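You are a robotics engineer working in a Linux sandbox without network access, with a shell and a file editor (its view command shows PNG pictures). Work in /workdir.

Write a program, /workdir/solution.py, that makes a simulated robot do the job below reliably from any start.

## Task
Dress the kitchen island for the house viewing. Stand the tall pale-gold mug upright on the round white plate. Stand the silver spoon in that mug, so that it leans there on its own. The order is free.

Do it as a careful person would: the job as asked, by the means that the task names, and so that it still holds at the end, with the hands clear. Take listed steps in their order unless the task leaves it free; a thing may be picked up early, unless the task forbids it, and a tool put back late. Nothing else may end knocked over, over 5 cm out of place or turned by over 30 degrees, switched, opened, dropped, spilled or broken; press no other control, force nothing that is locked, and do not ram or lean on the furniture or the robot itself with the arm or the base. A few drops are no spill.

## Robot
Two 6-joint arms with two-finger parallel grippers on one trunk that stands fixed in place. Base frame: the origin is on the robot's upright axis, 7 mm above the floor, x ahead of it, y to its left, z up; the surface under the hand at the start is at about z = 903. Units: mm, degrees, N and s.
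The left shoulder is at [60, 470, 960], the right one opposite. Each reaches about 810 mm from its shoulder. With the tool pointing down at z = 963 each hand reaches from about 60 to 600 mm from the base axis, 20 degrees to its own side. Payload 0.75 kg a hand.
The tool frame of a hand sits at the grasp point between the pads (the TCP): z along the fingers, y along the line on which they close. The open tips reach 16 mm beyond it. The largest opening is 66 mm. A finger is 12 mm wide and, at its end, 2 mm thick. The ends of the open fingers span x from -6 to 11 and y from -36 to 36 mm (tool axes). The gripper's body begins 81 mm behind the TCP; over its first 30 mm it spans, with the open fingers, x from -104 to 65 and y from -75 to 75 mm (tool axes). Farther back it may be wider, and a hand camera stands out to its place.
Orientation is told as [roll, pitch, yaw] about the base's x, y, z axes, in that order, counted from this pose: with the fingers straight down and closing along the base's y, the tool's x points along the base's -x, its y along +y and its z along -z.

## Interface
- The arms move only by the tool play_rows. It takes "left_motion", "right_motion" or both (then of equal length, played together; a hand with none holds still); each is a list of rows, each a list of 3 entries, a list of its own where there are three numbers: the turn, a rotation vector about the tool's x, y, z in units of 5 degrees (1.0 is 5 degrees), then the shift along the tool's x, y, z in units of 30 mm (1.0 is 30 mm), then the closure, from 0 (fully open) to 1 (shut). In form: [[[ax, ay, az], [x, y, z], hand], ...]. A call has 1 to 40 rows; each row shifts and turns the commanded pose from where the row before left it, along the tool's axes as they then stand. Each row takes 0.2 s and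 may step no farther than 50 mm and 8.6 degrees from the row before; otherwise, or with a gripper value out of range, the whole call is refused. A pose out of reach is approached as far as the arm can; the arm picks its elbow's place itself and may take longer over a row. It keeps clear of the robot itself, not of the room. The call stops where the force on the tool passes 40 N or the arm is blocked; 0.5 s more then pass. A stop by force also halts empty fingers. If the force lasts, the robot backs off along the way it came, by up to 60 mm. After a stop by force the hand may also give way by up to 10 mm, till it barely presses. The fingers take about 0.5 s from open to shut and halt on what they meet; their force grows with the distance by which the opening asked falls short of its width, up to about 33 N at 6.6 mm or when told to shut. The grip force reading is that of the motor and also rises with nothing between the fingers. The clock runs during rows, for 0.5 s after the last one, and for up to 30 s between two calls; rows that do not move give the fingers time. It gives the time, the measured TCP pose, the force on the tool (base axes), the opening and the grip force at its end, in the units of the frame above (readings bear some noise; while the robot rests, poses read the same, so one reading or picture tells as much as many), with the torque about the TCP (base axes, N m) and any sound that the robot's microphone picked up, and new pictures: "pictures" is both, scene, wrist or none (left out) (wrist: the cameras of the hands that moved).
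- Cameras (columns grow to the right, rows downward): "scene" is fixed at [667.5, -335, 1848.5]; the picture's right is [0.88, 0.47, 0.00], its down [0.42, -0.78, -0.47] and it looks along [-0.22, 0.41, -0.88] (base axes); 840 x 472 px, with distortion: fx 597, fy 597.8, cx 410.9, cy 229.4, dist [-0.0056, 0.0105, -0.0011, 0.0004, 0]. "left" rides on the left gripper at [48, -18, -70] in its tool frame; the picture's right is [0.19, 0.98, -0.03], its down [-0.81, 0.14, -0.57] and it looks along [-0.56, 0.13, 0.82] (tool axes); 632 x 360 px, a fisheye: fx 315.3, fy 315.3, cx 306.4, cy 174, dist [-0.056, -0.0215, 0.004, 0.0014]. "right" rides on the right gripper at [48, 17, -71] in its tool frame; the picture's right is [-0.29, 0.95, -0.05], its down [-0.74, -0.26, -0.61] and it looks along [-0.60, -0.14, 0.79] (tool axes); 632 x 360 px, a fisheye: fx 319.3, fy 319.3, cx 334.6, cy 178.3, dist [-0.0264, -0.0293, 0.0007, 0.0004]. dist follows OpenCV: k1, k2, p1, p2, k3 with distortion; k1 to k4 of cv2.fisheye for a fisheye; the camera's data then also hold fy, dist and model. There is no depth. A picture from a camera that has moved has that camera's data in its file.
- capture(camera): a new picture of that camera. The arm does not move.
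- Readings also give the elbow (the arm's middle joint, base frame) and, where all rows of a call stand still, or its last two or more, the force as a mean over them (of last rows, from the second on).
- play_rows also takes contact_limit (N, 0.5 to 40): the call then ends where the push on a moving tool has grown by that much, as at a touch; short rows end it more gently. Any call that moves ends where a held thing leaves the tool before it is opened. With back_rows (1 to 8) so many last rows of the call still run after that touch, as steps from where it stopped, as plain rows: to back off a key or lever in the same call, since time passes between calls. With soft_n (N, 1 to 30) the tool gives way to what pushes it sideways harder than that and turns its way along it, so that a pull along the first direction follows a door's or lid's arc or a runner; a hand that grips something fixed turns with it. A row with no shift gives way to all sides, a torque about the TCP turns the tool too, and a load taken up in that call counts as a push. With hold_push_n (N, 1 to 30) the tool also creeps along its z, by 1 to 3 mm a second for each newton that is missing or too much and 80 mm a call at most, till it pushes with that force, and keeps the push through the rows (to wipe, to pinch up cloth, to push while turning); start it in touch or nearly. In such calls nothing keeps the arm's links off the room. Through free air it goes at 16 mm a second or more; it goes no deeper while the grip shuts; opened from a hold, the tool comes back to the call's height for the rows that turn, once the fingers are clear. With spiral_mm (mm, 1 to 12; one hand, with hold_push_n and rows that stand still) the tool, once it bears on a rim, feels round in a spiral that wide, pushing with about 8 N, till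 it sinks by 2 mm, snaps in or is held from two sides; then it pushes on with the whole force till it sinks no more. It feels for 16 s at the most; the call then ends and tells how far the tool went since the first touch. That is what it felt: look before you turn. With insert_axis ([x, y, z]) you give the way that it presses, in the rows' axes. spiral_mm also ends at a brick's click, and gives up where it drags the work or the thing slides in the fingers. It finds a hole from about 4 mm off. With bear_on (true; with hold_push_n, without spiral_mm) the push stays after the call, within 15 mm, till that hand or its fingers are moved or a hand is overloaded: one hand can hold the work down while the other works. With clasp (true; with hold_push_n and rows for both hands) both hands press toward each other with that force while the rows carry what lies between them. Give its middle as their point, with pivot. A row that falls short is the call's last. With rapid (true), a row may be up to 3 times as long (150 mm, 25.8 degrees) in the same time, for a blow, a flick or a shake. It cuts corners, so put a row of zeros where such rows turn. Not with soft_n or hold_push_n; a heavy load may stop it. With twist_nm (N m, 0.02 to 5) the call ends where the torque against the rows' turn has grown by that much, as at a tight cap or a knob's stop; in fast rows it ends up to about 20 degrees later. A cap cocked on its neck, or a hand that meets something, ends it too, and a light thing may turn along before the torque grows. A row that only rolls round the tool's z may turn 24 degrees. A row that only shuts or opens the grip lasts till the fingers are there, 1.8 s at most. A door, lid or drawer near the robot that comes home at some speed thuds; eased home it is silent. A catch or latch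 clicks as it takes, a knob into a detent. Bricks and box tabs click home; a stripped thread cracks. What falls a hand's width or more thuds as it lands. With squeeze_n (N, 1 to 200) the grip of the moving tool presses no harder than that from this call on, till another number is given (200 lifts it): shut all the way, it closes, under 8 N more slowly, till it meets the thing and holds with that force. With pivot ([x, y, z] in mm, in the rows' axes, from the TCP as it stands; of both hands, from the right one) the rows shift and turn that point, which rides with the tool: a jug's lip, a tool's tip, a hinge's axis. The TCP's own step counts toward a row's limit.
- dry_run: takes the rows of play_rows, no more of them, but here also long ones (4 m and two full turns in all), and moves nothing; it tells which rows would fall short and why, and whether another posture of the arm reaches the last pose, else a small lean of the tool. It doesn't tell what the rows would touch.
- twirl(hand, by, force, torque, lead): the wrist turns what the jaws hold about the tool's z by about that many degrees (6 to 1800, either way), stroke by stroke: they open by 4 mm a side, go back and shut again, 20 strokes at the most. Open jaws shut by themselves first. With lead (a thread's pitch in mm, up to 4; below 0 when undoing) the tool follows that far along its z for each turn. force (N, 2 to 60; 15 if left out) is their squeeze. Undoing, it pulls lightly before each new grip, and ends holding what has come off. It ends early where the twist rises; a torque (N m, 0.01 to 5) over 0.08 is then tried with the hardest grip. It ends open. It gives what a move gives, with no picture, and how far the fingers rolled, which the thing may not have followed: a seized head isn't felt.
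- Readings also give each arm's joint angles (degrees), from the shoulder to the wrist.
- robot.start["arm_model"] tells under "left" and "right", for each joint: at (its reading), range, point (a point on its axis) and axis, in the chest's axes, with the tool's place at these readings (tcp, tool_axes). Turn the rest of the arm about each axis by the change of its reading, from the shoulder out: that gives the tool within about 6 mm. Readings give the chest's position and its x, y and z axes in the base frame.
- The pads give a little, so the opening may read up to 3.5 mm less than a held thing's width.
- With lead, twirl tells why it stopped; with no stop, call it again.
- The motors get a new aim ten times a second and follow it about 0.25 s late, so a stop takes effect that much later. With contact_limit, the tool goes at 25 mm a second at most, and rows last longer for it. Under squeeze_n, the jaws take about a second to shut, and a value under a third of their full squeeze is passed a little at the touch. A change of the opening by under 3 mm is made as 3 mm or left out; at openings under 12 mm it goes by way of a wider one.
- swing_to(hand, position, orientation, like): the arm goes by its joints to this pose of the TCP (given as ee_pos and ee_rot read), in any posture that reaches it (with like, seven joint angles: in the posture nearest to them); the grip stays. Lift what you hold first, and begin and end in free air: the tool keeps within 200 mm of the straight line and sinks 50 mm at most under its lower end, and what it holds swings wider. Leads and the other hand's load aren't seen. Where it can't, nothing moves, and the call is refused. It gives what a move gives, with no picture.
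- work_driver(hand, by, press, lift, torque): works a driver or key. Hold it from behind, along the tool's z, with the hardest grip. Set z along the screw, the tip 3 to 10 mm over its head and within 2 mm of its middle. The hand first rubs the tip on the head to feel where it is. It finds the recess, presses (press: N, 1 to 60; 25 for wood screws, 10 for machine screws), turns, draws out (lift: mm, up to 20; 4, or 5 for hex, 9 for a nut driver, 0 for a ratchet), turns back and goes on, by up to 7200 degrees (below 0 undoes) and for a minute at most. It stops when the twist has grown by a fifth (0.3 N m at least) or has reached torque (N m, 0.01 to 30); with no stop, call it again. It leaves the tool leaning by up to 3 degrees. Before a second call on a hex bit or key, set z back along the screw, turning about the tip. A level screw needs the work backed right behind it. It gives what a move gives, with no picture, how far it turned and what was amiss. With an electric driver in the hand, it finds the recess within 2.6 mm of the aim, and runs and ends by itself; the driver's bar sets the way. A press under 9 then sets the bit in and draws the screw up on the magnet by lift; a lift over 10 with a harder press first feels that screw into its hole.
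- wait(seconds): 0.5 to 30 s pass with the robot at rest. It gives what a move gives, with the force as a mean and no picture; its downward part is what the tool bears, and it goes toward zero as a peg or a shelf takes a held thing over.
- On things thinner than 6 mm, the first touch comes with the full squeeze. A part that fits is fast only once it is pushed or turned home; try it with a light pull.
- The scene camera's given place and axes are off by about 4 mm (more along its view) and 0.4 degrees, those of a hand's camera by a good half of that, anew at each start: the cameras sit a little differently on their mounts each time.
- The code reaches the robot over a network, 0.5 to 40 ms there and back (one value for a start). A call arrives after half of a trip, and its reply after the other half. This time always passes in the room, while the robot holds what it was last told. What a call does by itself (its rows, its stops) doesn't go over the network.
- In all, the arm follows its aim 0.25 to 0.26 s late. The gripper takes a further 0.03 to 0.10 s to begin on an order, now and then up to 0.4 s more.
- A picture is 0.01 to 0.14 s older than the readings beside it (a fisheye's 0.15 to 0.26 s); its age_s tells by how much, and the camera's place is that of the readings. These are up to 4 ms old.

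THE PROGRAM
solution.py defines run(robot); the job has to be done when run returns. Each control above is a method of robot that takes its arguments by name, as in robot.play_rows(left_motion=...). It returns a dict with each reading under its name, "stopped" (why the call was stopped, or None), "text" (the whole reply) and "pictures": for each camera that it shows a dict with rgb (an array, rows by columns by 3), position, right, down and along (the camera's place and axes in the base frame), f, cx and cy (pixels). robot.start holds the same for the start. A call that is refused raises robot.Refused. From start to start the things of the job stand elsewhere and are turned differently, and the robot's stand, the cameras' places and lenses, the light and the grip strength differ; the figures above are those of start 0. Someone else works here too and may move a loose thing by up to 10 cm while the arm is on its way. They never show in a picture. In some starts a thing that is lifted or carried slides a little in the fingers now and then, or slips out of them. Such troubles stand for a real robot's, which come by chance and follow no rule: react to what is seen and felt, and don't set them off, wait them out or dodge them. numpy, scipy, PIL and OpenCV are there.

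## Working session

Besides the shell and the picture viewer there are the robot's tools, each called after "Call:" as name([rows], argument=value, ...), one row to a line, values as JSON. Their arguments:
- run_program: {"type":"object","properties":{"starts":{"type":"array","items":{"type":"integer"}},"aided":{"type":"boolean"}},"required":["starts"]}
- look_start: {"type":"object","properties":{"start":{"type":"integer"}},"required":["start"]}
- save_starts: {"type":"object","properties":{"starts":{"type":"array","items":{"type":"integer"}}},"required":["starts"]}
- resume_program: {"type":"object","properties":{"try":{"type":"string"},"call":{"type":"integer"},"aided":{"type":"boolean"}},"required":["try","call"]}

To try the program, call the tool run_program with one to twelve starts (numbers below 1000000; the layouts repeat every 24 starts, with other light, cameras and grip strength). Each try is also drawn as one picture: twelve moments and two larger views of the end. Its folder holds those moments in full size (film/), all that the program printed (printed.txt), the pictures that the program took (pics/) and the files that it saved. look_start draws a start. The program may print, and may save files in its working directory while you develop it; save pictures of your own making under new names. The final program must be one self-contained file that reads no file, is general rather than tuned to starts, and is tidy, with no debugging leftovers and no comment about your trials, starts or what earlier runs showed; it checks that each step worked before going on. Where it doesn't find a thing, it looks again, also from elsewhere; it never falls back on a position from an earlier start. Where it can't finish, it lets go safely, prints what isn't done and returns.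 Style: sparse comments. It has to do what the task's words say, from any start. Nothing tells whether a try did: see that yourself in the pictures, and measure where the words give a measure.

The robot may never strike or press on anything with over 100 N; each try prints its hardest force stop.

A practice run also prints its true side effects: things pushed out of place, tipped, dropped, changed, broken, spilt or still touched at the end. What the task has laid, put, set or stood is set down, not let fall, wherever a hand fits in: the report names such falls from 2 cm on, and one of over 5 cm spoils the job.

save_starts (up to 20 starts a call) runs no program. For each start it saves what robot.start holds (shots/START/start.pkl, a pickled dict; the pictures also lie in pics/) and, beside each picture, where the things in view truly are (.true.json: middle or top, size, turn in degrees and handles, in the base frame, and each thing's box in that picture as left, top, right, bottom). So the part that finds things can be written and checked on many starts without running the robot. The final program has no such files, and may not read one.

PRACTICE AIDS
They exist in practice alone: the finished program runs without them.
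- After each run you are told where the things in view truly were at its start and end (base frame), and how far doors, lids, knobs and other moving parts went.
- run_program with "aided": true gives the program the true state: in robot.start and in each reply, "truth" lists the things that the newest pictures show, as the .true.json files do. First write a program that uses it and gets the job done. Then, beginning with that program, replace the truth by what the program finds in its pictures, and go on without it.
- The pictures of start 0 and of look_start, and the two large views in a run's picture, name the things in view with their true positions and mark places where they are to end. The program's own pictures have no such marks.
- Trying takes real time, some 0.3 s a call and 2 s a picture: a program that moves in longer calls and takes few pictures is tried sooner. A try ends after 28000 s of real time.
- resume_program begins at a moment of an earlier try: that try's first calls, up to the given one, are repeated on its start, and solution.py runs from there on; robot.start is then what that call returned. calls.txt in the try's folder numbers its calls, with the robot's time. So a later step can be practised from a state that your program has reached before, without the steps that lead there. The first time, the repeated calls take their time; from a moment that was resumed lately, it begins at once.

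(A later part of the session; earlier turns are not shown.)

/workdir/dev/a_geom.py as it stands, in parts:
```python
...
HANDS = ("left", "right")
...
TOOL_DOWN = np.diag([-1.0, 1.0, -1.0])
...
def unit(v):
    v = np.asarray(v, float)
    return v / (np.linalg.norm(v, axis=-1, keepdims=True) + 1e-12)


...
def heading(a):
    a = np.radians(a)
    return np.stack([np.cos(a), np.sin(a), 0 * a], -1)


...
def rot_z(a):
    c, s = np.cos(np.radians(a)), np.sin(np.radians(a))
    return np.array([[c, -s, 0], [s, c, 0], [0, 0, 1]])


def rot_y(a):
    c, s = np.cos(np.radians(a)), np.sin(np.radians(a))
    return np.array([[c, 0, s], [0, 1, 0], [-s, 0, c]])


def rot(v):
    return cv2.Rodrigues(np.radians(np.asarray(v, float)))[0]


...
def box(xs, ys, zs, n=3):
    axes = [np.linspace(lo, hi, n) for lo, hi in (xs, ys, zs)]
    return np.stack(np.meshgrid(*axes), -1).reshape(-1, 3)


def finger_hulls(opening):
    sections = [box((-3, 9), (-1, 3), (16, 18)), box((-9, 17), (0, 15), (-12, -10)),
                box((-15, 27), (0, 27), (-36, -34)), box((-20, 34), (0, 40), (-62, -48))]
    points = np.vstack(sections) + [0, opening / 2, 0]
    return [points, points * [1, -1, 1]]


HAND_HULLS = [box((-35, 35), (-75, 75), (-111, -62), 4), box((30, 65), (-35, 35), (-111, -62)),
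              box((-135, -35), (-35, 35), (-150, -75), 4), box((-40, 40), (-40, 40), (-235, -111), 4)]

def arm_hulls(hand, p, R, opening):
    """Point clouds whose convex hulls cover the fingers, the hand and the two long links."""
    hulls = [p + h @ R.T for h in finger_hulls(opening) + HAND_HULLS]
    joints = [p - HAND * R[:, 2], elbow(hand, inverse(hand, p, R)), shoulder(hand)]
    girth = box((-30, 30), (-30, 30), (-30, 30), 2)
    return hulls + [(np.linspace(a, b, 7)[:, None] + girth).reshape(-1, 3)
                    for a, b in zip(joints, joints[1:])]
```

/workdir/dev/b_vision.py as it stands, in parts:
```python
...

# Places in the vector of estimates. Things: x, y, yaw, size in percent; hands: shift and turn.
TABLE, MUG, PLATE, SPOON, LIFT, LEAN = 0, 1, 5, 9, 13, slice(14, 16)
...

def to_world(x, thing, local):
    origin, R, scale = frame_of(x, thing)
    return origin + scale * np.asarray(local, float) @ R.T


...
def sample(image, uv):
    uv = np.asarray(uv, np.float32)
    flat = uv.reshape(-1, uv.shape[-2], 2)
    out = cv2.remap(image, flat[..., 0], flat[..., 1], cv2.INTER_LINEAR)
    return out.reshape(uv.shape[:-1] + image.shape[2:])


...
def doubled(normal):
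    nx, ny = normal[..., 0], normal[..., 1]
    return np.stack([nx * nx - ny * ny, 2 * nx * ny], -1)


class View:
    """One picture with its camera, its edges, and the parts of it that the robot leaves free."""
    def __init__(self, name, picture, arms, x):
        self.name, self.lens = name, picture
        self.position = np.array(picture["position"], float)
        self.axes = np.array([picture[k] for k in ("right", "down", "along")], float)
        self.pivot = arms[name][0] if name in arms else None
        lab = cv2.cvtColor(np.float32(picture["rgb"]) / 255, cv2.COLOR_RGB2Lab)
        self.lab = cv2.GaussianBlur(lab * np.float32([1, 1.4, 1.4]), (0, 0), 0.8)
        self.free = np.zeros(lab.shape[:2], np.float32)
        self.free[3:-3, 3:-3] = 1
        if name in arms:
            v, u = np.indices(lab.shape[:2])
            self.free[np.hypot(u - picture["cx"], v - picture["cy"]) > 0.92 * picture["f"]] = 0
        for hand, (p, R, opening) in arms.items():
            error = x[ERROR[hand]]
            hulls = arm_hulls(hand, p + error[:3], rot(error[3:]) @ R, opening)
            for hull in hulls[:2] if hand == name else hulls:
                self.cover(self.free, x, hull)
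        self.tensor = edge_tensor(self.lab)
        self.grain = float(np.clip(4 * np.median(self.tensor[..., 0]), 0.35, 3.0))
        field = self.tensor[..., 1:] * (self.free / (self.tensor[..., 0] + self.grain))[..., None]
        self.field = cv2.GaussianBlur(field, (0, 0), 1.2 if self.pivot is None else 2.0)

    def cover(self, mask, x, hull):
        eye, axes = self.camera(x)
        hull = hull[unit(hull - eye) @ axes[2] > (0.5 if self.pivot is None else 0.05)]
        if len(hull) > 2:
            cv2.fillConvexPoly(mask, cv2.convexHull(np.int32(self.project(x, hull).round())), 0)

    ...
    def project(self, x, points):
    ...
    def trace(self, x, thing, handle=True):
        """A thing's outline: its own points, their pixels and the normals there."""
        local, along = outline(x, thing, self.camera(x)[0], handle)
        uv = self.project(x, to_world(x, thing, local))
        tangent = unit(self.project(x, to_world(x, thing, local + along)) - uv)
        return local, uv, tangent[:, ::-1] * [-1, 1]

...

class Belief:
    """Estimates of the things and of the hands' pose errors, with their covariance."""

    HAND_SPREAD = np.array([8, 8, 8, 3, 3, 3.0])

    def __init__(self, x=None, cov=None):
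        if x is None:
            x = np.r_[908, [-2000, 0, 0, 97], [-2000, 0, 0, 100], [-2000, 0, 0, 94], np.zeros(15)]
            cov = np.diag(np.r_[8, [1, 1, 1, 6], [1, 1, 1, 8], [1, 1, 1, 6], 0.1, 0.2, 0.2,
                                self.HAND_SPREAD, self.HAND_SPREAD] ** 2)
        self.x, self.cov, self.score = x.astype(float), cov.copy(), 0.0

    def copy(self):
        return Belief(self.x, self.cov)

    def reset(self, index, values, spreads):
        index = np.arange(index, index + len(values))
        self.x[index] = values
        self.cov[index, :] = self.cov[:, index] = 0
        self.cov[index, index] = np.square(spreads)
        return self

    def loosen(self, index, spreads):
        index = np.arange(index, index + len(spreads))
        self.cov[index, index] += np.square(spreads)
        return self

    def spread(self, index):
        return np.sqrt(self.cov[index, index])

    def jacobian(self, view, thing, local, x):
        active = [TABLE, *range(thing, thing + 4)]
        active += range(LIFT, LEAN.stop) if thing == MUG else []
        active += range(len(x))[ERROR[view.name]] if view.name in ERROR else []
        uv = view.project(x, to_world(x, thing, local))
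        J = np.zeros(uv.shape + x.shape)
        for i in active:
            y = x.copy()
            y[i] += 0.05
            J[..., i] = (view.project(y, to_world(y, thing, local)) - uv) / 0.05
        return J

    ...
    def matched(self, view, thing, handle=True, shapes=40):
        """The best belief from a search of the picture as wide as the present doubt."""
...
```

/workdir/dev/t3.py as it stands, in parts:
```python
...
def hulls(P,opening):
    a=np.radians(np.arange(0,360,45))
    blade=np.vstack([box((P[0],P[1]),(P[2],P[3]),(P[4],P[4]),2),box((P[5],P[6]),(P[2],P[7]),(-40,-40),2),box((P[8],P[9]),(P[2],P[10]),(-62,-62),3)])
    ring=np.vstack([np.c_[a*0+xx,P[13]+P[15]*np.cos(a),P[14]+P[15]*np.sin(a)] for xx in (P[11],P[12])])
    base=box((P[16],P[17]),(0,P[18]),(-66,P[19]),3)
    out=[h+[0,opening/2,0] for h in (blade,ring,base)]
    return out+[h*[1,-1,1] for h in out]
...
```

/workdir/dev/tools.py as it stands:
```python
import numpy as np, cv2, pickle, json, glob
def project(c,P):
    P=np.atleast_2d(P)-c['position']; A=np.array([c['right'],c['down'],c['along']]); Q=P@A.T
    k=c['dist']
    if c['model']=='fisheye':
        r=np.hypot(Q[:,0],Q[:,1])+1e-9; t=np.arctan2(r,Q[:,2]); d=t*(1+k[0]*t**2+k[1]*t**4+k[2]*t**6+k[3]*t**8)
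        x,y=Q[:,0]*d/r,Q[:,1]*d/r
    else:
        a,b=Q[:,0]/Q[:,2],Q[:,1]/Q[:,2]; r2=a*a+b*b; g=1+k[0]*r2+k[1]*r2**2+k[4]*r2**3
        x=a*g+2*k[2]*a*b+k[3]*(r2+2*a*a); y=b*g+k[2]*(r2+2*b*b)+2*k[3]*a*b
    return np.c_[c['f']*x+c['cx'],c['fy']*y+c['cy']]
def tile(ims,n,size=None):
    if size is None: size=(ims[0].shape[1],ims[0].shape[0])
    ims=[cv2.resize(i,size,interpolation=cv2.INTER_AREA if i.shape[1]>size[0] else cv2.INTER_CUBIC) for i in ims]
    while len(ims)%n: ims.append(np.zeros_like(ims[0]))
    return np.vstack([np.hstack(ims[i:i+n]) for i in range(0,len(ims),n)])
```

```bash
cd /workdir && python3 - <<'EOF'
import re
g=open('dev/a_geom.py').read()
old=g[g.index('def finger_hulls'):g.index('HAND_HULLS = ')]
new='''FINGER_EDGES = np.linspace(box((-1.6, 8), (0, 2.1), (15, 15), 2)[::2],
                           box((-14, 15.1), (3.1, 17), (-20, -20), 2)[::2], 15, axis=1)
FINGER_HULLS = [np.vstack([*FINGER_EDGES, box((-20, 21), (3, 19), (-62, -40))]),
                np.vstack([box((-11, 18), (12, 22), (-45, -27)), box((-11, 18), (8, 27), (-40, -32))]),
                box((-3, 21), (3, 31), (-66, -42))]
'''
g=g.replace(old,new)
g=g.replace('''def arm_hulls(hand, p, R, opening):''','''def on_both_fingers(points, opening):
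    return [(points + [0, opening / 2, 0]) * [1, side, 1] for side in (1, -1)]


def finger_hulls(opening):
    return [hull for part in FINGER_HULLS for hull in on_both_fingers(part, opening)]


def arm_hulls(hand, p, R, opening):''')
open('dev/a_geom.py','w').write(g)

v=open('dev/b_vision.py').read()
old=v[v.index('# Places in the vector'):v.index('def to_world')]
new='''# Places in the vector of estimates. A thing has x, y and the five below; a hand, a shift and a turn.
TABLE, MUG, PLATE, SPOON = 0, 1, 8, 15
YAW, SIZE, LIFT, DIP, ROLL = range(2, 7)
ERROR = {"left": slice(22, 28), "right": slice(28, 34)}
NAMES = {MUG: "mug", PLATE: "plate", SPOON: "spoon"}
GRIP = {MUG: np.array([75.0, 0, 92]), PLATE: np.zeros(3), SPOON: np.array([-140.0, 0, 3])}


def frame_of(x, thing):
    """Origin, axes and scale of a thing; it dips and rolls about the point where it is gripped."""
    level, scale = rot_z(x[thing + YAW]), x[thing + SIZE] / 100
    R = level @ rot([x[thing + ROLL], 0, 0]) @ rot_y(x[thing + DIP])
    origin = np.array([x[thing], x[thing + 1], x[TABLE] + x[thing + LIFT]])
    return origin + scale * (level - R) @ GRIP[thing], R, scale


'''
v=v.replace(old,new)
v=v.replace('''            for hull in hulls[:2] if hand == name else hulls:
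                self.cover(self.free, x, hull)
''','''            for hull in hulls[:2 * len(FINGER_HULLS)] if hand == name else hulls:
                self.cover(self.free, x, hull)
        self.free = cv2.erode(self.free, np.ones((7, 7)))
''')
old=v[v.index('            x = np.r_[908'):v.index('        self.x, self.cov, self.score = x.astype')]
new='''            x = np.r_[908, np.tile([-2000, 0, 0, 96, 0, 0, 0], 3), np.zeros(12)]
            cov = np.diag(np.r_[8, np.tile([1, 1, 1, 6, 0.1, 0.1, 0.1], 3), np.tile(self.HAND_SPREAD, 2)] ** 2)
'''
v=v.replace(old,new)
v=v.replace('''        active = [TABLE, *range(thing, thing + 4)]
        active += range(LIFT, LEAN.stop) if thing == MUG else []
''','''        active = [TABLE] + [i for i in range(thing, thing + 7) if self.spread(i) > 0.11]
''')
v=v.replace('''class Belief:''','''def mount_offset(picture, p, R, opening):
    """How far a hand's camera sits from its stated place (tool axes), from its view of the fingers."""
    view, lines = View("fingers", picture, {}, None), []
    for edges in on_both_fingers(FINGER_EDGES, opening):
        uv = view.project(None, p + edges @ R.T)
        du, dv = (uv[:, -1] - uv[:, 0]).mean(0)
        lines.extend(edges[np.argsort(uv[:, -1] @ [-dv, du])[[0, -1]]])
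    offset = np.zeros(3)
    for span in (7, 1.5):
        offsets = offset + box(*[(-span, span)] * 3, 15)
        uv = view.project(None, p + (np.array(lines) - offsets[:, None, None]) @ R.T)
        score = -(sample(view.field, uv) * doubled(unit(np.gradient(uv, axis=2)))).sum(3).mean((1, 2))
        offset = offsets[score.argmax()]
    return offset if score.max() > 0.5 else np.zeros(3)


class Belief:''')
open('dev/b_vision.py','w').write(v)
EOF
cat > dev/vt.py <<'EOF'
import sys,pickle,json,time
sys.path.insert(0,'/workdir/dev')
exec(open('/workdir/dev/a_geom.py').read()+open('/workdir/dev/b_vision.py').read())
exec(open('/workdir/dev/helpers.py').read())
from tools import tile
EOF
cat > dev/helpers.py <<'EOF'
np.set_printoptions(precision=1,suppress=True,linewidth=200)
def arms_of(r): return {h:(np.array(r[h+'_ee_pos']),Rotation.from_euler('xyz',r[h+'_ee_rot'],degrees=True).as_matrix()@TOOL_DOWN,r[h+'_width']) for h in HANDS}
def draw(v,x,things,S=1,im=None,col=(0,0,255)):
    if im is None:
        im=v.lens['rgb'][:,:,::-1].copy()
        e=cv2.morphologyEx(v.free,cv2.MORPH_GRADIENT,np.ones((2,2)))>0; im[e]=(255,120,0)
        im=cv2.resize(im,None,fx=S,fy=S,interpolation=cv2.INTER_CUBIC)
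    for t in things:
        for u in v.trace(x,t)[1]: cv2.circle(im,tuple(int(a) for a in np.clip((u+.5)*S,-9999,9999)),1,col,-1)
    return im
def true_thing(T,th):
    if isinstance(T,dict): T=T['things']
    c=[t for t in T if t['name']=={MUG:'latte mug',PLATE:'side plate',SPOON:'spoon'}[th]]
    if not c: return None
    m=c[0]
    if th==MUG: return np.r_[(np.array(m['centre'])-heading(m['yaw'])*(m['size'][0]-m['size'][1])/2)[:2],m['yaw'],m['size'][2]/1.54,m['foot_top_z'][0],m['tilt'],0]
    if th==PLATE: return np.r_[m.get('top',m.get('centre'))[:2],0,m['size'][0]*(100.3/118 if 'top' in m else .496),0,0,0]
    return np.r_[(np.array(m['centre'])+heading(m['yaw'])*m['size'][0]*65/200)[:2],m['yaw'],m['size'][0]/2,m['foot_top_z'][0],m['tilt'],0]
def truth(T):
    a=[true_thing(T,t) for t in (MUG,PLATE,SPOON)]; z=a[0][4]
    for t in a: t[4:]=0
    return np.r_[z,np.concatenate(a)]
EOF
cat > dev/t2.py <<'EOF'
from vt import *
run=sys.argv[1]; hand=sys.argv[2]; th={'mug':MUG,'spoon':SPOON}[sys.argv[3]]
L=pickle.load(open(f'runs/{run}/log.pkl','rb'))
T0=L[0][1]['truth']
ims=[]
m=mount_offset(L[0][1]['pictures'][hand],*arms_of(L[0][1])[hand]); print(m)
for tag,r in L:
    if hand not in (r.get('pictures') or {}) or tag=='start': continue
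    t=truth(r['truth']+T0)
    b=Belief().reset(0,t,[1]+[1,1,2,1,.1,.1,.1]*3)
    if tag in('lift','shut'): b.loosen(th+LIFT,[3,5,3])
    t0=time.time(); pic=dict(r['pictures'][hand]); pic['position']=pic['position']+arms_of(r)[hand][1]@m
    v=View(hand,pic,arms_of(r),b.x)
    c=b.matched(v,th)
    print(tag,round(c.score,2),c.x[ERROR[hand]],(c.x-b.x)[th:th+7],np.sqrt(np.diag(c.cov))[ERROR[hand]],round(time.time()-t0,2))
    ims.append(draw(v,c.x,(th,)))
cv2.imwrite('/tmp/o.png',tile(ims[:int(sys.argv[4]) if len(sys.argv)>4 else 9],2))
EOF
OMP_NUM_THREADS=1 python3 dev/t2.py 009_start0 left mug 6
```

```text
[ 0.2 -1.   0.6]
near 0.38 [ 3.2  9.5 -1.7  0.9 -0.9  0.5] [-0.  -0.1  0.4 -0.   0.   0.   0. ] [3.5 2.  2.9 1.3 2.4 2.5] 0.33
at 0.25 [ 8.1  8.3 -9.6 -0.2 -0.7  1.5] [-0.1 -0.1 -0.2  0.1  0.   0.   0. ] [2.9 1.3 1.9 1.7 2.7 2.8] 0.45
shut 0.23 [ 7.4  6.8 -6.9  0.8 -0.1  0.3] [-0.1 -0.1  0.3  0.1  1.   2.7 -0.1] [3.  1.4 3.3 2.6 3.  2.9] 0.45
lift 0.22 [  4.1   9.5 -15.4  -0.8   0.6   0.5] [-0.1 -0.1 -0.1  0.1  2.2 -1.9 -0.7] [3.  1.4 3.5 2.6 3.  2.8] 0.46
near 0.36 [ 3.3  9.2 -2.1  1.3 -0.9  0.2] [-0.1 -0.1  0.5  0.   0.   0.   0. ] [3.6 2.  3.  1.3 2.5 2.5] 0.33
at 0.31 [ 6.8  8.5 -9.1  2.6  0.1  1.3] [-0.1 -0.1 -0.1  0.1  0.   0.   0. ] [3.  1.3 2.3 1.6 2.8 2.5] 0.35
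shut 0.3 [ 4.8  7.2 -7.4  1.1  0.3  1.2] [-0.1 -0.1 -0.2  0.1  1.   3.  -0.3] [3.6 1.3 3.6 2.6 2.9 2.5] 0.42
lift 0.2 [-7.5 11.5 -9.8  0.6  2.4  1. ] [ 0.1 -0.2 -0.6 -0.1  1.4  0.6 -1.3] [2.9 2.3 4.3 2.6 2.5 2.5] 0.44
near 0.41 [ 2.4  9.9 -0.9  1.3 -0.9  0.3] [-0.  -0.2  0.4 -0.   0.   0.   0. ] [3.4 2.  2.9 1.3 2.3 2.5] 0.33
at 0.36 [ 4.2  8.7 -2.7  0.3 -0.   1.5] [-0.1 -0.1 -0.3  0.   0.   0.   0. ] [3.  1.5 2.6 1.5 2.8 2.7] 0.36
shut 0.39 [ 7.6  8.9 -4.7 -0.3  0.4  2.7] [-0.1 -0.1 -0.6  0.1  0.7 -0.9  0. ] [3.7 1.4 3.6 2.6 2.9 2.3] 0.36
lift 0.42 [ 2.3  8.3 -3.2  0.7 -0.1  2.1] [-0.  -0.1 -0.7  0.   0.5 -0.6  0.2] [3.5 2.2 3.3 2.5 2.5 2. ] 0.42
```

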